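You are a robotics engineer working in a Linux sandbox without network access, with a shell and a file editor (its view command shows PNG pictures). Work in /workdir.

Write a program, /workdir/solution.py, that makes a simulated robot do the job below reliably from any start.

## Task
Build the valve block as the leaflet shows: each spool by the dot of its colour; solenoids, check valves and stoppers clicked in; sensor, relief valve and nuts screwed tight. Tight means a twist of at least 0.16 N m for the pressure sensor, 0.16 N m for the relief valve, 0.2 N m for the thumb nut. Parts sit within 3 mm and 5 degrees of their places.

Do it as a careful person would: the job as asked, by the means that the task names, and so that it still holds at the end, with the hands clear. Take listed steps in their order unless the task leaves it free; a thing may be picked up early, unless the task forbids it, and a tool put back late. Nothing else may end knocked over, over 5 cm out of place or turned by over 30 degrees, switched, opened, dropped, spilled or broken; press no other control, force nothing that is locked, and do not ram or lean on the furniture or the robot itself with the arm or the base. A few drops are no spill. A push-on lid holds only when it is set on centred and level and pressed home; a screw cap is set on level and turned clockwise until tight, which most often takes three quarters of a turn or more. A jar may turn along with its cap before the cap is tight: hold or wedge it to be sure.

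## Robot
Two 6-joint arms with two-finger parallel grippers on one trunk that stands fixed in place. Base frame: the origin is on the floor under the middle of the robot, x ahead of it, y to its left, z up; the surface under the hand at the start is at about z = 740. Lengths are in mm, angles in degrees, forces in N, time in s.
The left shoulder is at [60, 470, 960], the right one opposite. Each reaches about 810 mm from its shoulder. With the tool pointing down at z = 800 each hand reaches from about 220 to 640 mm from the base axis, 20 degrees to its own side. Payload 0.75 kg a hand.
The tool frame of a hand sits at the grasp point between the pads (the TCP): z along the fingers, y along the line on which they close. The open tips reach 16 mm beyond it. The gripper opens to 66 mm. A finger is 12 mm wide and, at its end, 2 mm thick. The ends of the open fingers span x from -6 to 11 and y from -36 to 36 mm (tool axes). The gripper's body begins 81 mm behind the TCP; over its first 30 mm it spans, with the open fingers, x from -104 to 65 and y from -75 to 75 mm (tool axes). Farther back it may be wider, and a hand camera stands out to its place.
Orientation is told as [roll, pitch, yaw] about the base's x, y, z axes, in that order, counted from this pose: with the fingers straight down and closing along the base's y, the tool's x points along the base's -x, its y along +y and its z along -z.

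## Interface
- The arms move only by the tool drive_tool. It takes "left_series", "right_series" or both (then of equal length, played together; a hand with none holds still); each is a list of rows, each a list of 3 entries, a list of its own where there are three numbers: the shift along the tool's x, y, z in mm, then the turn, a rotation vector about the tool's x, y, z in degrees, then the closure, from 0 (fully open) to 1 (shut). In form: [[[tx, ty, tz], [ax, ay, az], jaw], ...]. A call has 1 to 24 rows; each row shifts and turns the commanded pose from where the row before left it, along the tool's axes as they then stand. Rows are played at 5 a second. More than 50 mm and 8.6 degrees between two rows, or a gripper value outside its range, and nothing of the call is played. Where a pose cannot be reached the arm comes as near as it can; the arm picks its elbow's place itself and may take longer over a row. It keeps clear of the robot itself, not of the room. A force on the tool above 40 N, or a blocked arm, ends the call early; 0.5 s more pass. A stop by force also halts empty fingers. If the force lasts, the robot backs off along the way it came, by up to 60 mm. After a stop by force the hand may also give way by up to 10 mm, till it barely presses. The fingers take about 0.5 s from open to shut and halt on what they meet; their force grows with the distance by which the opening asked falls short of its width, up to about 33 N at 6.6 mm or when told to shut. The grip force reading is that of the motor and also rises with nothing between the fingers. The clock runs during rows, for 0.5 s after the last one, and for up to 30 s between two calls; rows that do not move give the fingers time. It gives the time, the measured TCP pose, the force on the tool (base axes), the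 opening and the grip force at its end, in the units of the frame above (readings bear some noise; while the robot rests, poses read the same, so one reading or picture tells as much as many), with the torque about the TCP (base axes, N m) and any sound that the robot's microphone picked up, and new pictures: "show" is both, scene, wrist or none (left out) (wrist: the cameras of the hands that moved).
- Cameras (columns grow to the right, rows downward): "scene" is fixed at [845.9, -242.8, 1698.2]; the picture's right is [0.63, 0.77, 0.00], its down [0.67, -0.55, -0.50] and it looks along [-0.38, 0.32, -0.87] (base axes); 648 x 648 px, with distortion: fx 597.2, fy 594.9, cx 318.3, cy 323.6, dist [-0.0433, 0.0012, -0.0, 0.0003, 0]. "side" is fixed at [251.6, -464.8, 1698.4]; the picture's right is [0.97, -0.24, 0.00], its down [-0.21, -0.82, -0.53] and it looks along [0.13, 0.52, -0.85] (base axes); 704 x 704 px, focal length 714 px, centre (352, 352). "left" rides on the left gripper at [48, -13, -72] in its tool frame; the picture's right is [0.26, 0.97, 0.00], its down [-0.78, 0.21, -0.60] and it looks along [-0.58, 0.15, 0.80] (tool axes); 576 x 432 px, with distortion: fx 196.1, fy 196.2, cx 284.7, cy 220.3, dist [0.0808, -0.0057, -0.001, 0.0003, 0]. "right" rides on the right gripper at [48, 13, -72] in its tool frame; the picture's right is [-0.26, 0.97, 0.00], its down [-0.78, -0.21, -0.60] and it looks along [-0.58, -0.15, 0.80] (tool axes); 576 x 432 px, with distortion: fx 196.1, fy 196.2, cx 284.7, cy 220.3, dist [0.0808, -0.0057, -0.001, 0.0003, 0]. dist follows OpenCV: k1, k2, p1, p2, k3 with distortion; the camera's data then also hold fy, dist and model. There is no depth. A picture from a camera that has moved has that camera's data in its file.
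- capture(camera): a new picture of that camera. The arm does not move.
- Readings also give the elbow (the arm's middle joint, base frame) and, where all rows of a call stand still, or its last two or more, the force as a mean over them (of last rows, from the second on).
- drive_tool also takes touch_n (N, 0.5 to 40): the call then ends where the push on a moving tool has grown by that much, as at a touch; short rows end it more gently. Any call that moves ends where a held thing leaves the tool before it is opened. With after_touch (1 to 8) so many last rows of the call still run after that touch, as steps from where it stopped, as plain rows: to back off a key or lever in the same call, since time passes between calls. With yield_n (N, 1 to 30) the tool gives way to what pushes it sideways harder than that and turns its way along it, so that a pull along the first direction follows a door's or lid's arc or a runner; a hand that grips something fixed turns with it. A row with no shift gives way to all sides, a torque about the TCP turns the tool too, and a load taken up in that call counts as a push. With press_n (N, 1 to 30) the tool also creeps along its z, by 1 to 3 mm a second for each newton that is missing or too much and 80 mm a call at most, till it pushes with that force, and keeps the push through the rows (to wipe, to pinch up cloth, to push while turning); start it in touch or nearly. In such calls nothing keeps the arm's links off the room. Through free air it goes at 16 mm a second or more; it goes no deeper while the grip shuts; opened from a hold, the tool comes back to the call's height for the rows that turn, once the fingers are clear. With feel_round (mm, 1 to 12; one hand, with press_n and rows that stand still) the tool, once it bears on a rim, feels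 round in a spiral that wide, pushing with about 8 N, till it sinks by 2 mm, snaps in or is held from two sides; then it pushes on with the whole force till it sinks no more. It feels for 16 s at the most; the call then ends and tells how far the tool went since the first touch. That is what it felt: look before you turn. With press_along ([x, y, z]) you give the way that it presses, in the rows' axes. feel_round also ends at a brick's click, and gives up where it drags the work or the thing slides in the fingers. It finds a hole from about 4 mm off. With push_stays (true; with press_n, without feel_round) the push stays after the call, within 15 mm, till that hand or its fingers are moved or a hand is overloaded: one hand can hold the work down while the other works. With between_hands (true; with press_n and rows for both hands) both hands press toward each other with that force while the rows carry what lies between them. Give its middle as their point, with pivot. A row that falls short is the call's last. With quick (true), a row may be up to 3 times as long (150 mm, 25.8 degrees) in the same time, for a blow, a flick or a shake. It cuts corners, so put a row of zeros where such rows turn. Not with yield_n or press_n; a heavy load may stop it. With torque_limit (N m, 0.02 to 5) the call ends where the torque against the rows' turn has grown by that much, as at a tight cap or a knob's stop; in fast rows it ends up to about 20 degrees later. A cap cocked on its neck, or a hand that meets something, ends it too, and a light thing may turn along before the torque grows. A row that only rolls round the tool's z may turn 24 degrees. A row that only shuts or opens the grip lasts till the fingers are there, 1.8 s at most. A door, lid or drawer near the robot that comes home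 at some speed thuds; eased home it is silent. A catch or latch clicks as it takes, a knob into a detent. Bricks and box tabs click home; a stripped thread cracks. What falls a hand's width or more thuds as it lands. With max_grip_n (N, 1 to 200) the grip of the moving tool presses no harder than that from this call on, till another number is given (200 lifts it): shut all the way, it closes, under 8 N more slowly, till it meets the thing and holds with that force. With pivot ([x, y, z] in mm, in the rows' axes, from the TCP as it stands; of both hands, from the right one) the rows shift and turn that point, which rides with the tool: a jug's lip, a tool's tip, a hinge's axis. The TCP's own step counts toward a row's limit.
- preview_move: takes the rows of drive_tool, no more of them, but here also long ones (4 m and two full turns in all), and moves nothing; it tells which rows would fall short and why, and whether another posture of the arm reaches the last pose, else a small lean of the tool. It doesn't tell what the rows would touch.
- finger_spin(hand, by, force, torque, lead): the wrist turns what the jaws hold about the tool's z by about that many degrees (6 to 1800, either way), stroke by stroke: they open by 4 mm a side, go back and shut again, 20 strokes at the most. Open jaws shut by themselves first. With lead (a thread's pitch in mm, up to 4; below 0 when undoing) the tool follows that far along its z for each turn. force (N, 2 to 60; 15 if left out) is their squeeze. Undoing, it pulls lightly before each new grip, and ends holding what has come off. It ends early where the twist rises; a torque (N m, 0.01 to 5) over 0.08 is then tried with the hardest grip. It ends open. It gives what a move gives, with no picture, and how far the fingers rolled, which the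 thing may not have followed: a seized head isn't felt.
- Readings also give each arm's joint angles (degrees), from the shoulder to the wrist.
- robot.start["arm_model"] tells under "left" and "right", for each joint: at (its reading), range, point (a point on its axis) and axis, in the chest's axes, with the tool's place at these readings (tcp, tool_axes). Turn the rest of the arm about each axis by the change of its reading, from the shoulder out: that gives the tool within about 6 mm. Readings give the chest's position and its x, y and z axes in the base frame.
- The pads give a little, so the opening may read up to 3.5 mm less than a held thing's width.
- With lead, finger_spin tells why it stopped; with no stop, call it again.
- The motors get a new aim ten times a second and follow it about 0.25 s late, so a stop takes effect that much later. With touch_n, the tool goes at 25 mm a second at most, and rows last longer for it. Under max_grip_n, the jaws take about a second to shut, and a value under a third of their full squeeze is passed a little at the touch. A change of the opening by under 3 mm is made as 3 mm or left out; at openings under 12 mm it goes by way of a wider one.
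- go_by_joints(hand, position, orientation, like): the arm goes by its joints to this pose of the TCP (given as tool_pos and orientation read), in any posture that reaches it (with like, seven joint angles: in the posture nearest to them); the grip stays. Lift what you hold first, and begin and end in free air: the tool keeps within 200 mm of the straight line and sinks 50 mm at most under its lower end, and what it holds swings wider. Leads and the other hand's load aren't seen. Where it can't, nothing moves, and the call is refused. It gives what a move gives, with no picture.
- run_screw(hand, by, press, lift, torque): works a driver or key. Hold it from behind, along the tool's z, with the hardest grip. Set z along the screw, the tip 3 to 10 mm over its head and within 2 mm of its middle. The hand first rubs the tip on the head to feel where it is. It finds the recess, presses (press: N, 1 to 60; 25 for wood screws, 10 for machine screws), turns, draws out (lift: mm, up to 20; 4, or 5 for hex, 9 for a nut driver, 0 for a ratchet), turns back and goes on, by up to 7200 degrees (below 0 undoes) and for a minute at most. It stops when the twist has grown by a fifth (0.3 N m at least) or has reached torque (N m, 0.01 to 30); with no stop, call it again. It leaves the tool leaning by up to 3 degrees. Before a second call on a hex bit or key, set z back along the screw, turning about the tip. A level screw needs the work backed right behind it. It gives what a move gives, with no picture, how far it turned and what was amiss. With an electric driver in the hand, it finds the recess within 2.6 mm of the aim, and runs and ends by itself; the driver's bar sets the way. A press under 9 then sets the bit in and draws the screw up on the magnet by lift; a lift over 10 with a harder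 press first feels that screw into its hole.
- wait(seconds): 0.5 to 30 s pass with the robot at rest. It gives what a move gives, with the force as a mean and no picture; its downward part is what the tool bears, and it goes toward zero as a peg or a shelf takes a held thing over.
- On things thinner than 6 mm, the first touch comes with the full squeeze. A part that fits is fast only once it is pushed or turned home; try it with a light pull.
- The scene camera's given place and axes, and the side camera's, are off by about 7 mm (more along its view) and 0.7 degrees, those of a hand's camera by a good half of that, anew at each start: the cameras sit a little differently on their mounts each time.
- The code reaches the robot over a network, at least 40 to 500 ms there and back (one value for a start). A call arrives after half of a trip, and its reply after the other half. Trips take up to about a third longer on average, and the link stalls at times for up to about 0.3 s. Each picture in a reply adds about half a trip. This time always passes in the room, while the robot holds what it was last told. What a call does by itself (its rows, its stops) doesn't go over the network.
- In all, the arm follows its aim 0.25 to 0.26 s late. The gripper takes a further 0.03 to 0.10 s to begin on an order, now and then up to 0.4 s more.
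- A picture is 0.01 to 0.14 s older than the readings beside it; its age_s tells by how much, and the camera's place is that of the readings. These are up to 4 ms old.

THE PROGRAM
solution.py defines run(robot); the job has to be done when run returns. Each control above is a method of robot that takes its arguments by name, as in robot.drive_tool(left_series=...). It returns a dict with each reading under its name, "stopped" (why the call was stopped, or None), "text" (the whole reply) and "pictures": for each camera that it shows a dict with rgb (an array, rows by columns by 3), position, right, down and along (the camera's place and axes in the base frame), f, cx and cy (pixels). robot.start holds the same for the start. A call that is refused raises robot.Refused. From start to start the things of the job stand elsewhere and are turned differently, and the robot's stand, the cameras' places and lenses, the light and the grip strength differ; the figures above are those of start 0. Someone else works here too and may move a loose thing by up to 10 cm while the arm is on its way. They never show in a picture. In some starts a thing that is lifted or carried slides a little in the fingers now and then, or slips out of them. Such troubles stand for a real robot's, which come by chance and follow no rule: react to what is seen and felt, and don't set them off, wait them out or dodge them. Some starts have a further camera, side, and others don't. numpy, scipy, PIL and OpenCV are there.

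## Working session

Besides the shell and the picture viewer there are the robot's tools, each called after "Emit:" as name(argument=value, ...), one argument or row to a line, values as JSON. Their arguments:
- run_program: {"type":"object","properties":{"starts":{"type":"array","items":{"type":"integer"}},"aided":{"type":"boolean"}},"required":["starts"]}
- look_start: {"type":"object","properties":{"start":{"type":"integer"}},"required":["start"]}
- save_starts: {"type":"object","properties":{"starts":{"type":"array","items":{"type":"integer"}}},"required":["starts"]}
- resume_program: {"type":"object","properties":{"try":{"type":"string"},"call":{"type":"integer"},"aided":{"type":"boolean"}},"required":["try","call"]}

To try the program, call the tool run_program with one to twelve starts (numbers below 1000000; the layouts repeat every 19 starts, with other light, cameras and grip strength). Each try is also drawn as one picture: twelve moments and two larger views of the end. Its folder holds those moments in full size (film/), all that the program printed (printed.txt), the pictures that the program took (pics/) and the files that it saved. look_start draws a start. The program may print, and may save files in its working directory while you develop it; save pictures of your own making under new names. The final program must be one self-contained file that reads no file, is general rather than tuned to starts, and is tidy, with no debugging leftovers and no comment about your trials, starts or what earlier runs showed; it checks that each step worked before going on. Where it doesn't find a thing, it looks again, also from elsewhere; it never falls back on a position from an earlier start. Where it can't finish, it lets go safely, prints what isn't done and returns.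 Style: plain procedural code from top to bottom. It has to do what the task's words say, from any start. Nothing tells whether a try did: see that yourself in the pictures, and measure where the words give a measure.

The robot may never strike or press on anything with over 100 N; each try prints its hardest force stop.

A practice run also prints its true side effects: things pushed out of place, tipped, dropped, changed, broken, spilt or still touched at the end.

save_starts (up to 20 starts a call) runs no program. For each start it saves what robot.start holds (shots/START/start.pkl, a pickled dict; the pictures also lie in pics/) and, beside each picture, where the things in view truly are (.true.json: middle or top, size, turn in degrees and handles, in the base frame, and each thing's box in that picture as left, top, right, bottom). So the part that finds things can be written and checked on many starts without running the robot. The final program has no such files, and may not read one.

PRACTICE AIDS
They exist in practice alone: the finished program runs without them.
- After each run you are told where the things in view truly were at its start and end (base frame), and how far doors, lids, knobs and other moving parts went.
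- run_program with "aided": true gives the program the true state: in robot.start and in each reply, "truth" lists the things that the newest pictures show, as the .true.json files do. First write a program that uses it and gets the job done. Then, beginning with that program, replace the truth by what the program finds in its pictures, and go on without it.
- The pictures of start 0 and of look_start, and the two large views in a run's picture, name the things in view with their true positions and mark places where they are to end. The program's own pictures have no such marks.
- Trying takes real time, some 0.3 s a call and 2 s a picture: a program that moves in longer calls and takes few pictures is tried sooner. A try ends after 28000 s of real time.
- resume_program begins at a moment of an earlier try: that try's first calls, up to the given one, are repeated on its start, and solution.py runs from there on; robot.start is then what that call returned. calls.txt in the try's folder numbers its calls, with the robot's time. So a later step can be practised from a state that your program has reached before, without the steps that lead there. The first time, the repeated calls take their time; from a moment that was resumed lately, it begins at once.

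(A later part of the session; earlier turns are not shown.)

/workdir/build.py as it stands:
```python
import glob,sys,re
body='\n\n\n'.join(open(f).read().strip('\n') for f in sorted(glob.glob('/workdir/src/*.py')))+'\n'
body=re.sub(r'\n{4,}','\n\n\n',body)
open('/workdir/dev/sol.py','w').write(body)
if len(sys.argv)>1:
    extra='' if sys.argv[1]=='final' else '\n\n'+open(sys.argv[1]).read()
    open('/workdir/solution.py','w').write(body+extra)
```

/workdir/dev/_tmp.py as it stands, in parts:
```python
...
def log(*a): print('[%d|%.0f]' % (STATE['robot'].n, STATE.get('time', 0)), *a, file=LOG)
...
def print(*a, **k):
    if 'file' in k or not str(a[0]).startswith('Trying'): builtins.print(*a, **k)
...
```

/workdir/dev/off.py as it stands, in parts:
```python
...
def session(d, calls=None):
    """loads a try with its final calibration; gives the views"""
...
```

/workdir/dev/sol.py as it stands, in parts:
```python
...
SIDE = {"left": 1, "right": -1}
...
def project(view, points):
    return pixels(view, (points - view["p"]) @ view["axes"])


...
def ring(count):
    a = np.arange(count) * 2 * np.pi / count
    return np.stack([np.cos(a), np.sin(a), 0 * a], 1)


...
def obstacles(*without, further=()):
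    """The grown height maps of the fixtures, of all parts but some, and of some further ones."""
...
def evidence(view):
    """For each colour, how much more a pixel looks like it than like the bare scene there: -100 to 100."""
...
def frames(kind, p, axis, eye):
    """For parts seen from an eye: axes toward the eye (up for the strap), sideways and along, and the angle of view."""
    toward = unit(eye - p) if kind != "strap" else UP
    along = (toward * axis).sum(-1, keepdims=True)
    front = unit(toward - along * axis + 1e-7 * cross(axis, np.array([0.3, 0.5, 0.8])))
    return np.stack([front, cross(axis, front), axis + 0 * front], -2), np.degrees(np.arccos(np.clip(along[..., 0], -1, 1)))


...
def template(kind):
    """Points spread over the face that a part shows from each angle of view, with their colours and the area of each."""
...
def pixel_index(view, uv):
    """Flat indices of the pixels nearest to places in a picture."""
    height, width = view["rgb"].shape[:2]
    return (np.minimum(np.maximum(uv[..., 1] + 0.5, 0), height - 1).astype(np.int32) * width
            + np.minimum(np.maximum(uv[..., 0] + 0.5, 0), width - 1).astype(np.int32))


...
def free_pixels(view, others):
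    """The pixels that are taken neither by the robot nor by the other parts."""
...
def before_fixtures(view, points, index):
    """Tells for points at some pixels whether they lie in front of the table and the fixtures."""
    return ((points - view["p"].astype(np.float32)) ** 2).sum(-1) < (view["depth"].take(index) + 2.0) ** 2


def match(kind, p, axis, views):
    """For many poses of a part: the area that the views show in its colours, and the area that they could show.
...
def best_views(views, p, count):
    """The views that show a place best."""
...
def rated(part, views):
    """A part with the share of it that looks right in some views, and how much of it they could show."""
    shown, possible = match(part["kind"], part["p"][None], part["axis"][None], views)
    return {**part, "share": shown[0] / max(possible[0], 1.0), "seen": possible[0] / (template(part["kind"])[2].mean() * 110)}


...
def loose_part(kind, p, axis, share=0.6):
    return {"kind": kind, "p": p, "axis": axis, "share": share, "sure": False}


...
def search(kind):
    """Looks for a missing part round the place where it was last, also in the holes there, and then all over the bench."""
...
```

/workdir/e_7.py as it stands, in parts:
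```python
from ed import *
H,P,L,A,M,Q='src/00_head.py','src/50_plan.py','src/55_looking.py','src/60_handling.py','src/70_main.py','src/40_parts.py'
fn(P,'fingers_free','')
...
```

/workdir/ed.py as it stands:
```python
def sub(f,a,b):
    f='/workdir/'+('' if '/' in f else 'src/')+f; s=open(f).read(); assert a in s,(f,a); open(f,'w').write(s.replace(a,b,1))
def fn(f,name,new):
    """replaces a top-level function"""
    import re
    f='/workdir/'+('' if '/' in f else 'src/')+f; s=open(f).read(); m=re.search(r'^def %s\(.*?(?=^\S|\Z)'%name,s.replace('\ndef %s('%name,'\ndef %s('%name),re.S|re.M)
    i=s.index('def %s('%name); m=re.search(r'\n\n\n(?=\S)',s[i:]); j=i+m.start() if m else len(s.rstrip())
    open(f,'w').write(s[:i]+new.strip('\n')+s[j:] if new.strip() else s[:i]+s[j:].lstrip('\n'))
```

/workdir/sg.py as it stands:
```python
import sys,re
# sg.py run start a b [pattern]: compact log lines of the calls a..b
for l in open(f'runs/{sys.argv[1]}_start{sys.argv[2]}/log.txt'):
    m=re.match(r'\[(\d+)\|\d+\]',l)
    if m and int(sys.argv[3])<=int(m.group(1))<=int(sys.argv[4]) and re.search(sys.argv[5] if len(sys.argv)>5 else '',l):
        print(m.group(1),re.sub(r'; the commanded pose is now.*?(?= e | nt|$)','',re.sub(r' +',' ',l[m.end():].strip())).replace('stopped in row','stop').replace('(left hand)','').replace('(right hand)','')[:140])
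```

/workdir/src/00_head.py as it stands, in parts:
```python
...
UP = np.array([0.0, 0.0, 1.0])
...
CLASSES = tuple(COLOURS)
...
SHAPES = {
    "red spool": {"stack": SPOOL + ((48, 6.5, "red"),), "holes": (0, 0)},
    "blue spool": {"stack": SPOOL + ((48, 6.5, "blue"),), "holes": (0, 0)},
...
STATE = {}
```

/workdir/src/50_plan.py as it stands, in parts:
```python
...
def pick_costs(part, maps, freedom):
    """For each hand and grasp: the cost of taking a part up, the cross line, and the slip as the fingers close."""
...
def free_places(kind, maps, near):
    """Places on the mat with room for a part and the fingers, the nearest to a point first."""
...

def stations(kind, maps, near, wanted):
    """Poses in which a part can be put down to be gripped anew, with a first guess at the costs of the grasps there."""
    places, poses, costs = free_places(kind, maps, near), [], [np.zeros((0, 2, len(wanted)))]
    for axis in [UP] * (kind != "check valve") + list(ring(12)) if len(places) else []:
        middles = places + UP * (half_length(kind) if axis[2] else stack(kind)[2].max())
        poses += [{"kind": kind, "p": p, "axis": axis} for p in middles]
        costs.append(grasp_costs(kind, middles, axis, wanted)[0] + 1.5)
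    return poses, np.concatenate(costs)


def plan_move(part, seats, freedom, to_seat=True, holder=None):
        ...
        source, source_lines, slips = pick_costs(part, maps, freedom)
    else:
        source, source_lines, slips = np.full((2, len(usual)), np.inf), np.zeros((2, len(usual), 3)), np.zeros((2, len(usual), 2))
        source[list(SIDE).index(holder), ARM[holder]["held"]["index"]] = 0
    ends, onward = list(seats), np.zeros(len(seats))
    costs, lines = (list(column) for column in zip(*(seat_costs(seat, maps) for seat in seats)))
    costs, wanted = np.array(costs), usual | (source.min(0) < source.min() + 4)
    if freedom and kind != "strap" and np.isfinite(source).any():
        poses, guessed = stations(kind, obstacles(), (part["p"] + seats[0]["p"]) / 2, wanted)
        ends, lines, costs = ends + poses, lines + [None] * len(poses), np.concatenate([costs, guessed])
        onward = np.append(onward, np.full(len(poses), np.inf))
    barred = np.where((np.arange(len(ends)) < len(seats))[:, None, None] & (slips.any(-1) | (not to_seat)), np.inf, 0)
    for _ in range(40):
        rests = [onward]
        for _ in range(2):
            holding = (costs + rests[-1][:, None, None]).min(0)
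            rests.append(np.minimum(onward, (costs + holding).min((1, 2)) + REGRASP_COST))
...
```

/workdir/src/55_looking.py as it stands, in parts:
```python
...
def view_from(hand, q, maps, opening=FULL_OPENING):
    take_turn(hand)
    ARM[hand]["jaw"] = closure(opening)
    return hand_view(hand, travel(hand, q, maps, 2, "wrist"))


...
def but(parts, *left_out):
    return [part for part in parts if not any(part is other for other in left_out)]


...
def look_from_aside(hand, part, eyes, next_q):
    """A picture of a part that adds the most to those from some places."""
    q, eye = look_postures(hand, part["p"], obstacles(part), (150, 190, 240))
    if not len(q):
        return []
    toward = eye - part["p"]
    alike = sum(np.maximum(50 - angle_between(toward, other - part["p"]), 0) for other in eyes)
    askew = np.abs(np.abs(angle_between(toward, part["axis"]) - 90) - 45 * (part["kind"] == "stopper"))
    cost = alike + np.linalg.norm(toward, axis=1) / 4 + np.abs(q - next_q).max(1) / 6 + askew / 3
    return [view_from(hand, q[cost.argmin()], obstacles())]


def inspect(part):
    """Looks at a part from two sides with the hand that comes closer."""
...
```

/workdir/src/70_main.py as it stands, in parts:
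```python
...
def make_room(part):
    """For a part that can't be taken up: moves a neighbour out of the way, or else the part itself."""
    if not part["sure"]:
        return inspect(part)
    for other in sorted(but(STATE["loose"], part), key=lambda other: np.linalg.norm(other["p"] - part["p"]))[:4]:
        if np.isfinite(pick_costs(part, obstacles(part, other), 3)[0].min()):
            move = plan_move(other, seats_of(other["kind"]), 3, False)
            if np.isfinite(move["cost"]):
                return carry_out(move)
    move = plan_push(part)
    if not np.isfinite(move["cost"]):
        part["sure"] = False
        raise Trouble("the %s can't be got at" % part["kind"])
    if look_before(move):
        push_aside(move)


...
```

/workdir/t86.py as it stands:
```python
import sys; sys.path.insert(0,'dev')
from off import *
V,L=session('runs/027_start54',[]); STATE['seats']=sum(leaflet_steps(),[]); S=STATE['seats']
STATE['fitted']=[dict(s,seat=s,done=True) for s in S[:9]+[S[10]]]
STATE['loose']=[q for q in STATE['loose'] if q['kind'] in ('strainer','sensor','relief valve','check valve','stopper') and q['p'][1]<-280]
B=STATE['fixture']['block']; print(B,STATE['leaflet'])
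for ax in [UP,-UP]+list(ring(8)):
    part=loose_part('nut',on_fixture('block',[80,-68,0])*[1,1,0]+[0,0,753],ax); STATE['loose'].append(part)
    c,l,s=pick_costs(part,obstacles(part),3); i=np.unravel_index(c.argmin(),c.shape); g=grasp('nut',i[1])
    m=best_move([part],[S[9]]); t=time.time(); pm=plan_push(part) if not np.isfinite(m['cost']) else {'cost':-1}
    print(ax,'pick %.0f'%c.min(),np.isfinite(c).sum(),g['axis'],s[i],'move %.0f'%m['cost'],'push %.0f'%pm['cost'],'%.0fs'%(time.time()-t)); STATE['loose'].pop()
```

View /workdir/v/a.png

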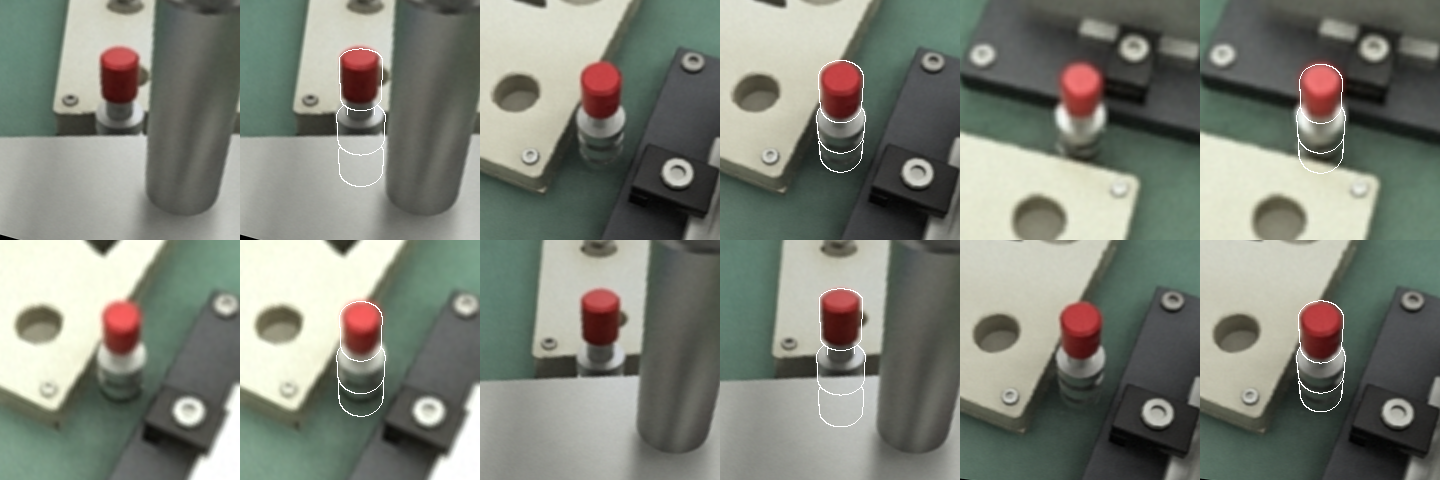

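```bash
cd /workdir && cat > t87.py <<'E'
import sys; sys.path.insert(0,'dev')
from off import *
V,L=session('runs/031_start111',[35,36,43,44,38,39])
part=loose_part('red spool',np.array([456.5,52,764.]),UP)
pts,cols,areas=template('red spool')
for v in V:
    free_pixels(v,[])
    frame,angle=frames('red spool',part['p'][None],UP[None],v['p']); row=int(np.round(angle/10)[0])
    world=(part['p']+pts[row]@frame[0]).astype(np.float32); idx=pixel_index(v,project(v,world))
    val=evidence(v).take(cols[row]*v['free'].size+idx); free=v['free'].take(idx)&before_fixtures(v,world,idx)
    px=v['rgb'].reshape(-1,3)[idx]*STATE['gain'][v['camera']]
    for c in ('red','steel'):
        m=(cols[row]==CLASSES.index(c))&free
        lg=np.log(px[m]+10)
        print(v['n'],c,m.sum(),'val',np.percentile(val[m],[10,50,90]),'rgb',np.median(px[m],0),'u',np.percentile(lg[:,0]-lg[:,1],[10,50,90]),'w',np.median(lg[:,2]-lg[:,1]).round(2),'lev',np.percentile(lg.max(1),[10,50,90]))
E
python3 t87.py; sed -n 1,118p src/00_head.py
```

```text
35 red 42 val [-100.    -1.5   75. ] rgb [76.42 42.76 42.15] u [0.15 0.77 0.98] w -0.04 lev [4.11 4.46 5.11]
35 steel 29 val [-33.6   3.   39. ] rgb [64.07 65.84 63.82] u [-0.02  0.01  0.02] w -0.01 lev [4.07 4.33 5.12]
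36 red 52 val [-53.1  70.5  75. ] rgb [110.39  50.32  52.39] u [0.13 0.92 1.03] w -0.0 lev [4.27 4.79 5.08]
36 steel 58 val [-42.   43.5  75. ] rgb [49.4  53.73 50.82] u [-0.12 -0.03  0.02] w -0.03 lev [3.88 4.15 4.81]
38 red 52 val [51. 72. 75.] rgb [116.    68.76  69.84] u [0.22 0.66 0.83] w 0.03 lev [4.59 4.84 5.19]
38 steel 52 val [-45.3  36.   75. ] rgb [79.27 82.23 76.29] u [-0.09  0.01  0.03] w -0.06 lev [4.   4.53 5.07]
39 red 52 val [-32.4  70.5  75. ] rgb [123.64  67.34  67.56] u [0.15 0.76 0.91] w -0.03 lev [4.42 4.89 5.23]
39 steel 58 val [-69.  27.  75.] rgb [51.64 58.13 54.28] u [-0.13 -0.05  0.01] w -0.06 lev [3.94 4.22 4.95]
43 red 42 val [-100.   -10.5   75. ] rgb [82.98 43.89 43.73] u [0.17 0.73 0.96] w -0.05 lev [4.1  4.53 5.08]
43 steel 26 val [-22.5  18.   40.5] rgb [71.02 71.14 68.55] u [-0.01  0.01  0.02] w -0.02 lev [4.07 4.4  5.05]
44 red 52 val [-77.1  66.   75. ] rgb [103.44  47.3   49.64] u [0.16 0.92 1.01] w -0.0 lev [4.17 4.73 5.03]
44 steel 58 val [-69.  18.  75.] rgb [43.61 48.43 46.09] u [-0.12 -0.03  0.03] w -0.04 lev [3.8  4.07 4.83]
"""Builds the valve block."""
from itertools import product

import cv2
import numpy as np
from scipy import ndimage
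from scipy.spatial.transform import Rotation

cv2.setNumThreads(1)

# ---------------------------------------------------------------- the robot

UP = np.array([0.0, 0.0, 1.0])
SIDE = {"left": 1, "right": -1}
UPPER_ARM = np.array([59.55, 0.0, 300.0])
FOREARM = 300.0
FULL_STRETCH = 605.36  # from the shoulder to the wrist
HAND_LENGTH = 200.0
FLANGE = np.array([[0.0, 0, 1], [0, 1, 0], [-1, 0, 0]])
TOOL_DOWN = np.diag([-1.0, 1, -1])
JOINT_LOW = np.array([-100.0, -70, 16, -125, 8, -168])
JOINT_HIGH = np.array([100.0, 69.3, 165, 125, 122, 168])
# Degrees by which each joint sags for each metre of lever of the elbow, the wrist and the hand, and by which friction holds it back.
SAG = np.array([[0, 0, 0], [0.97, 2.01, 1.0], [0, 2.09, 0.15], [0, 0, 2.5], [0, 0, 1.75], [0, 0, 0]])
FRICTION = np.array([0.32, 0.15, 0.41, 0.18, 0.15, 0.29])
SAG_FRICTION = np.array([0, 0.48, 0, 0, 0, 0])
COMPLIANCE = np.array([0.29, 0.27, 0.29, 0.57, 0.57, 2.5])  # degrees per N m
STAND_FRONT, STAND_TOP, SHOULDER_RADIUS = 180.0, 850.0, 122.0
FARTHEST = 790.0  # from a shoulder to a part that may still be got at
GRIP_POINT = np.array([3.0, 0.0, 9.0])
FINGERTIP = np.array([3.75, 0.0, 16.0])
FULL_OPENING = 66.0
MOUNT_PLACE = {"left": np.array([48.4, -12.9, -71.8]), "right": np.array([48.4, 12.9, -72.2])}
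MOUNT_AXES = {hand: np.array([[0.2562 * s, -0.7759, -0.5766], [0.9666, 0.2053 * s, 0.1532 * s], [0.0, -0.5965, 0.8026]])
              for hand, s in SIDE.items()}
RAIL_IN_PICTURE = 0.86  # below this share of its height, a hand's picture shows the gripper's rail
# A finger's cross sections along the tool's z: z, least x, greatest x, thickness.
FINGER = np.array([[-75, -30, 28, 28], [-50, -28, 28, 26], [-25, -17.5, 20.5, 20], [0, -7, 13, 9], [16, -1, 8.5, 2]], float)
# Boxes of the gripper's body in the tool frame; the second is the camera of the right hand.
BODY = (((-24, -75, -111), (24, 75, -81)), ((36, -4, -111), (65, 30, -81)), ((-104, -20, -142), (-30, 20, -95)),
        ((-36, -36, -235), (36, 36, -111)))

# ---------------------------------------------------------------- the fixtures

TABLE_Z = 740.0
BENCH_LOW, BENCH_HIGH = np.array([-228.0, -700.0]), np.array([480.0, 700.0])  # the most that the bench reaches from the block
BORE_X, DOT_X, PORT_X = 22.0, 2.0, -28.0
BORE_Y = (66.0, 22.0, -22.0, -66.0)
STUD_Y = (96.0, -96.0)
# Round marks on the top face of each fixture: x, y and radius, from the middle of that face.
FIXTURES = {
    "block": {"top": 57.0, "half": (48.0, 110.0), "marks": np.array(
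        [(DOT_X, y, 4.9) for y in BORE_Y] + [(BORE_X, y, 11.95) for y in BORE_Y]
        + [(PORT_X, y, r) for y, r in ((90, 9.6), (54, 6.1), (18, 8.75), (-18, 8.75), (-54, 6.1), (-90, 7.45))])},
    "long tray": {"top": 17.0, "likely": (45, -280, 0), "half": (58.0, 120.0), "marks": np.array(
        [(-32, y, r) for y, r in ((100, 9.5), (50, 6.1), (0, 6.4), (-50, 8.4), (-100, 8.3))] + [(30, 90, 9.4)], float)},
    "short tray": {"top": 17.0, "likely": (45, 275, 0), "half": (58.0, 110.0), "marks": np.array(
        [(-30, y, 8.35) for y in (87, 29, -29, -87)] + [(30, y, 11.6) for y in (87, 29, -29, -87)], float)},
}
PLATE_HALF, PLATE_TOP = (60.5, 140.5), 12.0
CLAMP = ((122, -30, (8.0, 11.0), "black"), (113, -38, (21.0, 4.0), "steel"))  # at each end of the block: y, top, half sizes
STUD_SHOULDER, STUD_HEIGHT = 39.5, 62.0
LEAFLET_HALF, LEAFLET_LEAN, LEAFLET_HEIGHT, LEAFLET_DEPTH = 211.0, 152.0, 264.0, 190.0

# ---------------------------------------------------------------- the parts

# Colours after white balance: middle and spread of log(R/G) and of log(B/G), range of the log brightness.
MAT_RGB = np.array([88.0, 112.0, 104.0])
MIRRORED_MAT = 72.0  # the brightness of the mat in a glossy black face
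COLOURS = {
    "mat": (-0.22, 0.045, -0.07, 0.035, 3.9, 5.2), "tray": (0.02, 0.04, -0.07, 0.045, 3.9, 5.6),
    "steel": (-0.04, 0.07, -0.01, 0.04, 4.1, 5.7), "black": (-0.01, 0.06, 0.0, 0.045, 2.5, 4.4),
    "blue": (-0.42, 0.14, 0.6, 0.16, 4.2, 5.6), "red": (0.9, 0.25, 0.04, 0.08, 4.6, 5.5),
    "plum": (0.8, 0.25, 0.04, 0.08, 4.0, 5.2), "orange": (0.55, 0.09, -0.6, 0.17, 4.7, 5.6),
    "brass": (0.11, 0.11, -0.6, 0.25, 4.25, 5.6), "yellow": (0.14, 0.07, -1.0, 0.3, 4.5, 5.6),
    "hole": (0.6, 0.5, -0.3, 0.35, 2.5, 4.1), "dark plum": (1.05, 0.3, 0.04, 0.08, 3.0, 4.2),
}
CLASSES = tuple(COLOURS)
# Each part is a stack of cylinders from its lower end up: (height of the cylinder's top, radius, colour).
# The holes are the radii of the openings in its lower and upper end.
SPOOL = ((9, 8, "steel"), (16, 4.5, "steel"), (26, 8, "steel"), (34, 4.5, "steel"))
SHAPES = {
    "red spool": {"stack": SPOOL + ((48, 6.5, "red"),), "holes": (0, 0)},
    "blue spool": {"stack": SPOOL + ((48, 6.5, "blue"),), "holes": (0, 0)},
    "solenoid": {"stack": ((7, 11.5, "brass"), (12, 14, "brass"), (49, 14, "black"), (64, 8, "orange")), "holes": (7, 0)},
    "strap": {"stack": ((216, 15, "blue"),), "holes": (0, 0)},
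    "nut": {"stack": ((9, 8.5, "brass"), (12, 11, "brass"), (26, 13, "brass")), "holes": (4.5, 4.5)},
    "strainer": {"stack": ((2.5, 8, "brass"), (21, 7.5, "steel"), (25, 9, "yellow"), (47, 4.5, "yellow")), "holes": (0, 0)},
    "sensor": {"stack": ((8, 8, "steel"), (17, 12.5, "steel"), (26, 11.5, "steel"), (47, 12, "black"), (54, 6.5, "black")),
               "holes": (5, 0)},
    "relief valve": {"stack": ((20, 6, "steel"), (29, 10, "brass"), (41, 7, "brass"), (58, 13.5, "blue")), "holes": (0, 0)},
    "check valve": {"stack": ((18, 5.2, "steel"), (30, 8.3, "brass")), "holes": (0, 0)},
    "stopper": {"stack": ((9.5, 7.8, "plum"), (11.3, 10.4, "plum"), (22, 7.5, "plum")), "holes": (0, 5.6)},
}
STRAP_THICKNESS = 8.0
STRAP_HOLES = [(y, 8.8) for y in BORE_Y] + [(y, 4.7) for y in STUD_Y]
COUNTS = {"red spool": 2, "blue spool": 2, "solenoid": 4, "strap": 1, "nut": 2, "strainer": 1, "sensor": 1,
          "relief valve": 1, "check valve": 2, "stopper": 2}
# Where a part is gripped: its depth along the tool's z, then the heights over its lower end, the usual one first.
GRIPS = {"red spool": (9.5, 41.5, 21, 6), "blue spool": (9.5, 41.5, 21, 6), "solenoid": (5, 38, 20, 58),
         "strap": (9, 108, 84, 132, 46, 170), "nut": (7, 20, 15), "strainer": (9, 40, 14), "sensor": (6, 39, 18),
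         "relief valve": (6, 50, 25, 10), "check valve": (9.5, 26, 20, 8), "stopper": (11, 18.5, 5)}
# How a part goes in, by the height of its lower end over the block's top:
# where it meets its hole, where it is let go, and where it ends.
FITS = {"red spool": (-9, -28, -37), "blue spool": (-9, -28, -37), "solenoid": (11, -9, -9), "strap": (62, 41, 40),
        "nut": (62, 57, 47.5), "strainer": (0, -24, -36.5), "sensor": (10, -3, -8), "relief valve": (0, -15.5, -20),
        "check valve": (0, -18, -18), "stopper": (0, -10, -10)}
# The height of a second edge on which a part may catch.
INNER_EDGES = {"solenoid": 0, "strap": 55, "strainer": -15, "sensor": 0}
CLICKING = ("solenoid", "check valve", "stopper")
# The degrees by which a threaded part is turned, and the height at which its thread takes.
THREADS = {"nut": (2130, 55), "sensor": (1080, -3.5), "relief valve": (1060, -15.5)}
TIGHTENING_TORQUE = 0.27

ARM = {}
STATE = {}
```

```bash
cd /workdir && cat > t88.py <<'E'
import re,glob,collections,numpy as np,sys
S=collections.defaultdict(list); F=collections.defaultdict(list); LB=collections.Counter(); 
for f in sorted(glob.glob('runs/02[5-9]_*/log.txt')+glob.glob('runs/031_*/log.txt')):
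    last=None
    for l in open(f):
        m=re.search(r'measure <([a-z ]+) (-?\d+),(-?\d+),(\d+) t(\d+) y(-?\d+) sh(-?[\d.]+) sn([\d.]+)> (\d+) (e (\S+),(\S+),(\S+)|nt)',l)
        if m:
            k=m.group(1); sh=float(m.group(7)); sn=float(m.group(8))
            if m.group(11) and np.linalg.norm([float(m.group(i)) for i in (11,12,13)])<4 and sn>.25: S[k].append((sh,f.split('/')[1]))
            elif sn>.25: F[k].append(sh)
        if '= look_before False' in l: LB[f.split('/')[1]]+=1
for k in S:
    a=np.array([s for s,_ in S[k]]); print(k,len(a),np.percentile(a,[0,1,5,25,50]).round(2),'<.4:',(a<.4).sum(),collections.Counter(r for s,r in S[k] if s<.4).most_common(4),'| other',len(F[k]),np.percentile(F[k],[10,50,90]).round(2) if F[k] else '')
print(LB.most_common(12))
E
python3 t88.py
```

```text
stopper 330 [0.34 0.37 0.47 0.54 0.59] <.4: 6 [('027_start51', 6)] | other 19 [-0.31  0.45  0.58]
solenoid 492 [0.3  0.33 0.44 0.58 0.61] <.4: 12 [('025_start30', 9), ('028_start51', 2), ('025_start28', 1)] | other 17 [-1.    0.56  0.68]
red spool 166 [0.07 0.15 0.31 0.39 0.45] <.4: 50 [('031_start111', 11), ('027_start54', 4), ('026_start39', 3), ('025_start19', 2)] | other 2 [-0.1   0.26  0.62]
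blue spool 198 [0.23 0.23 0.28 0.39 0.48] <.4: 55 [('025_start30', 7), ('028_start51', 6), ('029_start76', 5), ('025_start19', 4)] | other 11 [-0.6   0.41  0.52]
strainer 93 [0.39 0.39 0.44 0.49 0.51] <.4: 2 [('031_start111', 2)] | other 2 [-0.39 -0.17  0.05]
strap 55 [0.68 0.69 0.71 0.73 0.74] <.4: 0 [] | other 0 
nut 180 [0.39 0.43 0.55 0.61 0.64] <.4: 1 [('031_start111', 1)] | other 5 [-1.   -0.89  0.69]
check valve 343 [0.31 0.4  0.44 0.52 0.58] <.4: 2 [('027_start67', 1), ('028_start74', 1)] | other 27 [0.11 0.52 0.64]
relief valve 5 [0.6  0.6  0.61 0.64 0.65] <.4: 0 [] | other 110 [0.53 0.63 0.67]
sensor 4 [0.59 0.59 0.6  0.65 0.68] <.4: 0 [] | other 116 [0.48 0.65 0.7 ]
[('027_start51', 11), ('025_start36', 10), ('029_start112', 9), ('026_start45', 8), ('027_start67', 8), ('028_start74', 8), ('031_start111', 8), ('025_start19', 7), ('025_start26', 7), ('025_start34', 6), ('027_start64', 6), ('029_start77', 6)]
```

```bash
cd /workdir && nproc && cat > t89.py <<'E'
import sys,re; sys.path.insert(0,'dev')
from off import *
from multiprocessing import Pool
def job(d):
    rows=[]
    for l in open(d+'/log.txt'):
        m=re.match(r'\[(\d+)\|\d+\].*measure <((?:red|blue) spool) (-?\d+),(-?\d+),(\d+) t0 y(-?\d+) sh(-?[\d.]+) sn([\d.]+)> (\d+) e (\S+),(\S+),(\S+)',l)
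        if m and int(m.group(1))>33 and int(m.group(1))<200: rows.append((int(m.group(1)),m.group(2),np.array([float(m.group(i)) for i in (3,4,5)])))
    calls=sorted({n-k for n,_,_ in rows for k in (0,1)})
    V,L=session(d,calls); out=[]
    for n,kind,p in rows:
        for v in V:
            if v['n'] in (n,n-1) and v['camera'] in SIDE and best_views([v],p,1):
                free_pixels(v,[]); part=loose_part(kind,p,UP)
                pts,cols,areas=template(kind)
                frame,angle=frames(kind,p[None],UP[None],v['p']); row=int(np.round(angle/10)[0])
                world=(p+pts[row]@frame[0]).astype(np.float32); idx=pixel_index(v,project(v,world))
                ev=evidence(v).reshape(len(CLASSES),-1)[:,idx]; free=v['free'].take(idx)&before_fixtures(v,world,idx)
                px=cv2.GaussianBlur(v['rgb'].astype(np.float32),(0,0),.6).reshape(-1,3)[idx]*STATE['gain'][v['camera']]
                out.append((d,n,kind,cols[row][free],ev[:,free],px[free],rated(part,[v])['share']))
    return out
R=sum(Pool(4).map(job,[d for d in sorted(glob.glob('runs/029_*')+glob.glob('runs/028_*')+['runs/031_start111','runs/027_start54'])]),[])
pickle.dump(R,open('t89.pkl','wb'))
for kind,c in (('red spool','red'),('blue spool','blue')):
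    r=[x for x in R if x[2]==kind]
    print(kind,len(r),np.percentile([x[6] for x in r],[0,5,25,50]))
    for name in (c,'steel'):
        k=CLASSES.index(name)
        val=np.concatenate([x[4][k][x[3]==k] for x in r]); px=np.concatenate([x[5][x[3]==k] for x in r]); lg=np.log(px+10)
        print(' ',name,'val',np.percentile(val,[5,10,25,50,75]),'lev',np.percentile(lg.max(1),[2,5,10,25,50,90]))
        bad=val<0; win=np.concatenate([x[4][:,x[3]==k] for x in r],1).argmax(0)[bad]
        print('   bad share',bad.mean(),{CLASSES[i]:int(n) for i,n in enumerate(np.bincount(win)) if n})
        print('   bad u,w,lev',np.percentile(lg[bad,0]-lg[bad,1],[10,50,90]),np.percentile(lg[bad,2]-lg[bad,1],[10,50,90]),np.percentile(lg[bad].max(1),[10,50,90]))
E
time python3 t89.py
```

```text
2
red spool 123 [-0.15  0.07  0.32  0.46]
  red val [-93. -36.  66.  75.  75.] lev [4.24 4.37 4.48 4.62 4.83 5.2 ]
   bad share 0.1374312843578211 {'mat': 22, 'tray': 256, 'steel': 277, 'black': 13, 'plum': 233, 'orange': 3, 'brass': 5, 'hole': 16}
   bad u,w,lev [-0.01  0.11  0.94] [-0.08 -0.04  0.01] [4.2  4.63 5.13]
  steel val [-93. -66. -21.  36.  75.] lev [3.86 3.95 4.07 4.26 4.44 4.94]
   bad share 0.33936313350276576 {'mat': 1494, 'tray': 641, 'black': 121, 'blue': 3, 'red': 2, 'plum': 9}
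   bad u,w,lev [-0.18 -0.13  0.03] [-0.09 -0.06 -0.04] [3.98 4.38 4.68]
blue spool 122 [0.04 0.18 0.38 0.49]
  blue val [-100.  -18.   75.   75.   75.] lev [4.45 4.53 4.59 4.69 4.86 5.24]
   bad share 0.11094276094276094 {'mat': 102, 'tray': 8, 'steel': 542, 'black': 7}
   bad u,w,lev [-0.22 -0.03  0.02] [-0.02  0.06  0.12] [4.51 4.8  5.17]
  steel val [-100.  -93.  -51.   63.   75.] lev [4.14 4.21 4.27 4.38 4.5  4.95]
   bad share 0.36362337476782397 {'mat': 2161, 'tray': 365, 'black': 2, 'blue': 17}
   bad u,w,lev [-0.2  -0.16  0.03] [-0.09 -0.07 -0.05] [4.22 4.42 4.75]
real	0m24.653s
user	0m39.631s
sys	0m1.378s
```

```bash
cd /workdir && cp -r src bak/src_g0 && sed -i 's/"red": (0.9, 0.25, 0.04, 0.08, 4.6, 5.5)/"red": (0.9, 0.25, 0.04, 0.08, 4.25, 5.5)/' src/00_head.py && python3 build.py > /dev/null; python3 t89.py; python3 t87.py | cut -c1-90
```

```text
red spool 123 [0.13 0.28 0.37 0.47]
  red val [-81.   6.  57.  75.  75.] lev [4.24 4.37 4.48 4.62 4.83 5.2 ]
   bad share 0.095952023988006 {'mat': 22, 'tray': 256, 'steel': 270, 'black': 13, 'plum': 9, 'orange': 3, 'brass': 2, 'hole': 1}
   bad u,w,lev [-0.04  0.07  0.16] [-0.06 -0.04  0.01] [4.43 4.76 5.19]
  steel val [-93. -66. -21.  36.  75.] lev [3.86 3.95 4.07 4.26 4.44 4.94]
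   bad share 0.33936313350276576 {'mat': 1494, 'tray': 641, 'black': 121, 'blue': 3, 'plum': 11}
   bad u,w,lev [-0.18 -0.13  0.03] [-0.09 -0.06 -0.04] [3.98 4.38 4.68]
blue spool 122 [0.04 0.18 0.38 0.49]
  blue val [-100.  -18.   75.   75.   75.] lev [4.45 4.53 4.59 4.69 4.86 5.24]
   bad share 0.11094276094276094 {'mat': 102, 'tray': 8, 'steel': 542, 'black': 7}
   bad u,w,lev [-0.22 -0.03  0.02] [-0.02  0.06  0.12] [4.51 4.8  5.17]
  steel val [-100.  -93.  -51.   63.   75.] lev [4.14 4.21 4.27 4.38 4.5  4.95]
   bad share 0.36362337476782397 {'mat': 2161, 'tray': 365, 'black': 2, 'blue': 17}
   bad u,w,lev [-0.2  -0.16  0.03] [-0.09 -0.07 -0.05] [4.22 4.42 4.75]
35 red 42 val [-56.7  64.5  75. ] rgb [76.42 42.76 42.15] u [0.15 0.77 0.98] w -0.04 lev [
35 steel 29 val [-33.6   3.   39. ] rgb [64.07 65.84 63.82] u [-0.02  0.01  0.02] w -0.01 
36 red 52 val [-45.9  75.   75. ] rgb [110.39  50.32  52.39] u [0.13 0.92 1.03] w -0.0 lev
36 steel 58 val [-42.   43.5  75. ] rgb [49.4  53.73 50.82] u [-0.12 -0.03  0.02] w -0.03 
38 red 52 val [54. 63. 72.] rgb [116.    68.76  69.84] u [0.22 0.66 0.83] w 0.03 lev [4.59
38 steel 52 val [-45.3  36.   75. ] rgb [79.27 82.23 76.29] u [-0.09  0.01  0.03] w -0.06 
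39 red 52 val [-4.5 66.  75. ] rgb [123.64  67.34  67.56] u [0.15 0.76 0.91] w -0.03 lev [
39 steel 58 val [-69.  27.  75.] rgb [51.64 58.13 54.28] u [-0.13 -0.05  0.01] w -0.06 lev
43 red 42 val [-14.4  58.5  72. ] rgb [82.98 43.89 43.73] u [0.17 0.73 0.96] w -0.05 lev [
43 steel 26 val [-22.5  18.   40.5] rgb [71.02 71.14 68.55] u [-0.01  0.01  0.02] w -0.02 
44 red 52 val [ 9. 72. 75.] rgb [103.44  47.3   49.64] u [0.16 0.92 1.01] w -0.0 lev [4.17
44 steel 58 val [-69.  18.  75.] rgb [43.61 48.43 46.09] u [-0.12 -0.03  0.03] w -0.04 lev
```

```bash
cd /workdir && python3 sg.py 031 111 286 303 '^(?!.*loose <)' | cut -c1-200; cat runs/031_start111/printed.txt | head -30; cat src/20_motion.py
```

```text
286 . l 2 -120.6,178.1,-39.7 m -0.2,-0.5,0.2 F 1,-1,-0 T0.05 w35.2 e 0.4,1.3,0.1 t90 y120
287 . l 6 -121.1,177.9,2.9 m -0.1,-0.4,-2.1 F 2,-2,-1 T0.02 w35.2
287 best_move [<solenoid 328,80,754 t90 y-150 sh0.60>] [<solenoid 467,-123,820 t0 y0>]
287 = best_move <right solenoid 328,80,754 b53 cost 0/8 -> seat 467,-123,820>
287 look_before <right solenoid 328,80,754 b53 cost 0/8 -> seat 467,-123,820>
288 . r 0 -145.4,-460.0,222.3 m -0.7,-1.1,-0.5 F 1,0,-0 T-0.02 w35.8
289 . l 13 -143.9,663.5,222.9 m 0.8,2.4,0.0 F 2,0,0 T0.03 w35.2
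290 . r 21 -114.3,160.1,31.9 m -3.5,2.2,-0.4 F -3,-6,0 T0.06 w65.8 PIC
291 . r 15 -123.4,179.5,7.9 m -1.0,1.6,-0.1 F 1,4,-0 T-0.03 w65.8 PIC
291 review [2] <solenoid 328,80,754 t90 y-150 sh0.60>
291 measure <solenoid 328,80,755 t89 y-151 sh0.61 sn1.07> 2 e -1.0,-0.0,-0.5 t90 y119
291 = look_before True
291 take_up <right solenoid 328,80,755 b53 cost 0/8 -> seat 467,-123,820>
292 . r 6 -122.5,177.3,-19.9 m 0.1,-0.3,-0.5 F -1,-2,1 T-0.03 w46.8
293 . r 5 -122.8,177.9,-36.1 m -0.2,0.3,0.2 F -1,-2,2 T0.01 w46.8
294 . r 3 -122.5,178.5,-36.2 m 0.0,0.9,0.2 F -1,-4,1 T-0.02 w27.0
295 . r 6 -123.7,177.9,5.4 m -1.5,-0.4,-3.4 F 1,3,-3 T0.01 w27.0 e -0.8,-0.4,-1.1 t90 y115
295 put_in right <solenoid 467,-123,820 t0 y0> 1.0,-0.0,-0.0
296 . r 21 -65.5,108.8,72.6 m -87.4,137.2,-2.7 F 0,-0,0 T0.00 w0.0 stop 5 : the held thing left the tool nt
297 . r 0 -65.4,108.0,72.4 m -87.3,136.4,-2.9 F -0,-0,-1 T0.00 w0.0 thud nt
298 . r 6 -66.2,100.3,101.2 m -0.8,1.2,0.1 F 1,3,-2 T-0.02 w0.0 nt
298 TROUBLE the arm was stopped on its way: stop 5 : the held thing left the tool
299 . r 6 -66.8,87.4,142.5 m -0.5,0.6,-1.6 F 0,0,-2 T0.00 w0.0
299 search solenoid
300 . r 12 -43.4,21.9,107.6 m 1.1,0.3,-0.2 F -5,-4,-1 T-0.04 w65.6 PIC
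301 . r 13 -144.7,-458.0,224.8 m 0.1,0.9,1.9 F 2,-0,1 T-0.07 w65.6
302 . l 23 -63.4,167.6,108.9 m 0.4,-1.6,1.0 F -3,2,-0 T0.08 w66.0 PIC
303 . l 10 -111.2,128.9,109.2 m 1.4,0.3,1.4 F -2,4,0 T-0.02 w66.0 PIC
Not done: solenoid, strap, nut, nut, strainer, sensor, relief valve, check valve, check valve, stopper, stopper
# ---------------------------------------------------------------- moving

LIFTS = np.array([0, 1.5, 3, 4.5, 6, 8, 10, 13, 16, 20, 25, 30, 36])


class Trouble(Exception):
    """A step did not go as planned."""


def take_readings(reply):
    for hand, arm in ARM.items():
        if hand + "_joint angles" not in reply:
            continue
        read = np.delete(np.array(reply[hand + "_joint angles"], float), 2)
        roll, pitch, yaw = reply[hand + "_orientation"]
        axes = about(2, yaw) @ about(1, pitch) @ about(0, roll) @ TOOL_DOWN
        solved = posture(hand, np.array(reply[hand + "_tool_pos"], float), axes)
        arm["read"] = (read + solved) / 2 if np.abs(solved - read).max() < 0.4 else read
        arm["width"] = float(reply[hand + "_width"])
        arm["force"] = np.array(reply[hand + "_wrist_force"], float)
        arm["torque"] = np.array(reply[hand + "_wrist_torque"], float)
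    STATE["time"] = reply.get("time", STATE.get("time", 0.0))
    if any(word in str(reply.get("heard")) for word in ("snap", "click")):
        STATE["click"] = STATE["time"]
    return reply


def call(control, **arguments):
    try:
        return take_readings(getattr(STATE["robot"], control)(**arguments))
    except STATE["robot"].Refused as refusal:
        raise Trouble("the robot refused a call: %s" % refusal)


def joints_now(hand):
    return ARM[hand]["read"] + ARM[hand]["error"][:6]


def pose_now(hand):
    return tool_pose(hand, joints_now(hand))


def closure(opening):
    return float(np.clip(1 - opening / FULL_OPENING, 0, 1))


def still_rows(hand, count):
    return [[[0.0, 0.0, 0.0], [0.0, 0.0, 0.0], ARM[hand]["jaw"]]] * count


def rows_through(hand, orders, pace):
    """Rows that lead the commanded pose through joint orders. They are rounded as the robot rounds them."""
    rows, last = [], ARM[hand]["order"]
    p, axes = tool_pose(hand, last)
    for order in orders:
        share = np.linspace(0, 1, 25)
        places, frames_on_way = tool_pose(hand, last + share[:, None] * (order - last))
        steps = np.maximum(np.linalg.norm(np.diff(places, axis=0), axis=1) / 46,
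                           np.linalg.norm(turn_vector(back(frames_on_way[:-1]) @ frames_on_way[1:]), axis=1) / 7.9) / pace
        gone = np.append(0, np.cumsum(steps + 1e-9))
        share = np.interp(np.linspace(0, gone[-1], int(gone[-1]) + 2)[1:], gone, share)
        for place, frame in zip(*tool_pose(hand, last + share[:, None] * (order - last))):
            shift, twist = (axes.T @ (place - p)).round(1), turn_vector(axes.T @ frame).round(2)
            rows.append([shift.tolist(), twist.tolist(), ARM[hand]["jaw"]])
            p, axes = p + axes @ shift, axes @ turn(twist)
        last = order
    exact = posture(hand, p, axes)
    ARM[hand]["order"] = exact if np.abs(exact - last).max() < 0.5 else last.copy()
    return rows


def off_course(hand):
    """Whether the robot may have changed its commanded pose by itself, as it does at its force limit."""
    arm, force = ARM[hand], np.linalg.norm(ARM[hand]["force"])
    ordered, read = tool_pose(hand, np.array([arm["order"] + sag(hand, joints_now(hand)), arm["read"]]))[0]
    return force > 37 or np.linalg.norm(ordered - read) > 25 + 2.5 * force


def play(hand, orders, rest=0, show="none", pause=0, **options):
    """Drives through joint orders, with some rows at rest before and after them. Ends at the first stop."""
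    rows = still_rows(hand, pause) + rows_through(hand, orders, 3 if options.get("quick") else 1) + still_rows(hand, rest)
    for first in range(0, len(rows), 24):
        last = first + 24 >= len(rows)
        reply = call("drive_tool", **{hand + "_series": rows[first:first + 24]}, show=show if last else "none", **options)
        if reply["stopped"] or "short by" in reply["text"] or last and off_course(hand):
            set_order(hand)
            return {**reply, "stopped": reply["stopped"] or "off course"}
    return reply


def set_order(hand):
    """Orders the arm outright to where it is, so that the commanded pose is known again."""
    order = ARM[hand]["read"] - sag(hand, joints_now(hand))
    for order in (order, np.clip(order, JOINT_LOW + 1, JOINT_HIGH - 1), ARM[hand]["read"]):
        p, axes = tool_pose(hand, order)
        p, angles = p.round(1), Rotation.from_matrix(axes @ TOOL_DOWN).as_euler("xyz", degrees=True).round(1)
        exact = posture(hand, p, Rotation.from_euler("xyz", angles, degrees=True).as_matrix() @ TOOL_DOWN)
        try:
            call("go_by_joints", hand=hand, position=p.tolist(), orientation=angles.tolist(), like=np.insert(order, 2, 0).tolist())
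        except Trouble:
            continue
        ARM[hand]["order"] = exact if np.abs(exact - order).max() < 1 else order
        break
    ARM[hand].update(aim=joints_now(hand), way=np.zeros(6))


def set_opening(hand, opening, rows=2, **options):
    ARM[hand]["jaw"] = closure(opening)
    return play(hand, [], rows, **options)


def levers(hand, q):
    """Metres by which the elbow, the wrist and the hand's end (over the wrist) sink for a turn of each joint by one radian."""
    elbow, wrist, p, _ = (a[..., 2] for a in arm_points(hand, q + np.vstack([np.zeros(6), np.eye(6) * 0.01])))
    heights = np.stack([elbow, wrist, p - wrist], 1)
    return (heights[0] - heights[1:]) / np.radians(0.01) / 1000


def sag(hand, q, push=0.0):
    """How far the joints stand from their orders under the arm's weight, while the fingertips push down with so many newtons."""
    lever = levers(hand, q)
    return (SAG * lever).sum(1) - COMPLIANCE * push * (lever @ [0, 1, 1.045])


def steer(hand, path, rest=0, push=0.0, **options):
    """Follows postures. Each joint's order makes up for its sag and runs ahead by what friction holds it back."""
    arm, orders = ARM[hand], []
    arm["way"] = arm["way"] * (np.abs(np.array(path) - arm["aim"]).max(0) > 0.06)
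    for q, force in zip(path, np.broadcast_to(push, len(path))):
        moves = ((q - arm["aim"]) * arm["way"] > 0) | (np.abs(q - arm["aim"]) > 0.06)
        arm["way"] = np.where(moves, np.sign(q - arm["aim"]), arm["way"])
        arm["aim"] = np.where(moves, q, arm["aim"])
        friction = arm["friction"] + SAG_FRICTION * np.abs(sag(hand, q))
        orders.append(arm["aim"] - arm["error"][:6] - sag(hand, q, force) + arm["way"] * friction - arm["trim"])
    return play(hand, orders, rest, **options)


def relax(hand, **options):
    """Takes the strain off the arm where it stands."""
    ARM[hand].update(aim=joints_now(hand), way=np.zeros(6), trim=np.zeros(6))
    return steer(hand, [joints_now(hand)], **options)


def postures(hand, p, axes):
    path = posture(hand, p, axes)
    if np.isnan(path).any():
        raise Trouble("the way leads out of reach")
    return path


def home_in(hand, p, axes, point, tolerance, above=UP):
    """Comes down to a tool pose with every joint under way, up to three times, till a point of the tool hits its place."""
    arm, heights = ARM[hand], np.array([16.0, 8.5, 3.5, 1.0, 0.0])
    path = postures(hand, p + above * heights[:, None], axes)
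    way = np.where(path[-1] - path[-3] < -1e-3, -1.0, 1.0)
    path -= way * np.maximum([0.7, 0.7, 0.7, 1.2, 1.2, 1.2] - (path[-1] - path[0]) * way, 0) * heights[:, None] / heights[0]
    for attempt, gain in enumerate((0.9, 0.6, 0.0)):
        steer(hand, path[[2, 0, 0, 1, 2, 3, 4] if attempt else [0, 0, 1, 2, 3, 4]])
        now, off = pose_now(hand), np.clip(joints_now(hand) - arm["aim"], -0.8, 0.8)
        if attempt == 0:
            arm["friction"] = np.clip(arm["friction"] - 0.1 * off * way, FRICTION - 0.15, FRICTION + 0.2)
        if np.linalg.norm((now[0] + now[1] @ point - p - axes @ point) * [1, 1, 0.3]) < tolerance * (1 + 0.3 * attempt):
            break
        arm["trim"] = arm["trim"] + gain * off


def held_points(hand):
    held = ARM[hand]["held"]
    return np.zeros((0, 3)) if held is None else hull_points(held)[::4]


def route(hand, goal, maps):
    """The corners of a way to a posture. The shoulder lifts the arm as far as it takes to pass over everything in the maps."""
    start = joints_now(hand)
    opening = max(ARM[hand]["width"], FULL_OPENING * (1 - ARM[hand]["jaw"]))
    extra = np.vstack([finger_points(opening)[:, ::3].reshape(-1, 3), held_points(hand)])
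    line = np.linspace(start, goal, int(np.abs(goal - start).max() / 2.5) + 5)[:, None]
    q = np.maximum(line - np.outer(LIFTS, [0, 1, 0, 0, 0, 0]), np.minimum(line, JOINT_LOW + 3))
    places = tool_pose(hand, q)[0]
    from_ends = np.minimum(*(np.linalg.norm(places - end, axis=2) for end in places[[0, -1], 0]))
    drooping = q + np.minimum(from_ends / 35, 1.8)[..., None] * [0, 1, 0, 0, 0, 0]
    room = arm_clearance(hand, maps, drooping.reshape(-1, 6), extra).reshape(len(q), -1)
    levels = np.where(room < 0, -99, np.minimum(room - np.minimum(0.5 * from_ends, MARGINS[-1]), 0)).argmax(1)
    levels, corners = ndimage.maximum_filter1d(levels, 3), [0]
    for k in range(len(q) - 1):
        if k == corners[-1]:
            slopes = (LIFTS[levels[k + 1:]] - LIFTS[levels[k]]) / np.arange(1, len(q) - k)
            corners.append(len(q) - 1 - slopes[::-1].argmax())
    return [q[k, levels[k]] for k in corners if levels[k]] + [goal]


def travel(hand, goal, maps, rest=0, show="none"):
    """Goes to a posture through free air."""
    ARM[hand]["trim"] = np.zeros(6)
    reply = steer(hand, route(hand, goal, maps), rest, show=show)
    if reply["stopped"] == "off course":
        reply = steer(hand, route(hand, goal, maps), rest, show=show)
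    if reply["stopped"]:
        ARM[hand]["barred"] += [goal] * (ARM[hand]["held"] is None)
        withdraw(hand, 30)
        raise Trouble("the arm was stopped on its way: " + str(reply["stopped"]))
    return reply
```

```bash
cd /workdir && cat > e_8.py <<'E'
from ed import *
sub('50_plan.py','''def stations(kind, maps, near, wanted):
    """Poses in which a part can be put down to be gripped anew, with a first guess at the costs of the grasps there."""
    places, poses, costs = free_places(kind, maps, near), [], [np.zeros((0, 2, len(wanted)))]
    for axis in [UP] * (kind != "check valve") + list(ring(12)) if len(places) else []:
''','''def stations(part, maps, near, wanted):
    """Poses in which a part can be put down to be gripped anew, with a first guess at the costs of the grasps there.

    It stands on its head there only if it does so now.
    """
    kind = part["kind"]
    places, poses, costs = free_places(kind, maps, near), [], [np.zeros((0, 2, len(wanted)))]
    for axis in [UP] * (kind != "check valve") + [-UP] * bool(part["axis"][2] < -0.9) + list(ring(12)) if len(places) else []:
''')
sub('50_plan.py','poses, guessed = stations(kind, obstacles()','poses, guessed = stations(part, obstacles()')
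sub('70_main.py','''        return inspect(part)
    for other in sorted(but(STATE["loose"], part), key=lambda other: np.linalg.norm(other["p"] - part["p"]))[:4]:
        if np.isfinite(pick_costs(part, obstacles(part, other), 3)[0].min()):
''','''        return inspect(part)
    cost = pick_costs(part, obstacles(part), 3)[0].min()
    for other in sorted(but(STATE["loose"], part), key=lambda other: np.linalg.norm(other["p"] - part["p"]))[:4]:
        if pick_costs(part, obstacles(part, other), 3)[0].min() < cost - 1:
''')
sub('55_looking.py','''    return [view_from(hand, q[cost.argmin()], obstacles())]''','''    return [view_from(hand, q[(cost + STATE["random"].random(len(q)) * 6).argmin()], obstacles())]''')
E
python3 e_8.py && python3 build.py >/dev/null && time python3 t86.py
```

```text
[ 444.46 -100.28  796.82   -0.28] [666.74 -97.76  -2.2 ]
[0. 0. 1.] pick 1 80 [-0.13  0.   -0.99] [0 0] move 3 push -1 0s
[-0. -0. -1.] pick 3 48 [0.13 0.   0.99] [0 0] move inf push 4 5s
[1. 0. 0.] pick 3 61 [-0.99  0.   -0.13] [0 0] move 17 push -1 0s
[0.71 0.71 0.  ] pick 5 84 [-0.99  0.    0.13] [0 0] move 20 push -1 0s
[0. 1. 0.] pick 6 123 [0. 1. 0.] [0 0] move 22 push -1 0s
[-0.71  0.71  0.  ] pick 11 74 [-0.99  0.    0.13] [30  0] move 28 push -1 0s
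[-1.  0.  0.] pick 4 52 [0.97 0.   0.26] [0 0] move 20 push -1 0s
[-0.71 -0.71  0.  ] pick 8 70 [ 1.  0. -0.] [0 0] move 25 push -1 0s
[-0. -1.  0.] pick 6 123 [-0. -1. -0.] [0 0] move 18 push -1 0s
[ 0.71 -0.71  0.  ] pick 3 112 [-0.97  0.   -0.26] [0 0] move 10 push -1 0s
real	0m24.432s
user	0m23.891s
sys	0m0.479s
```

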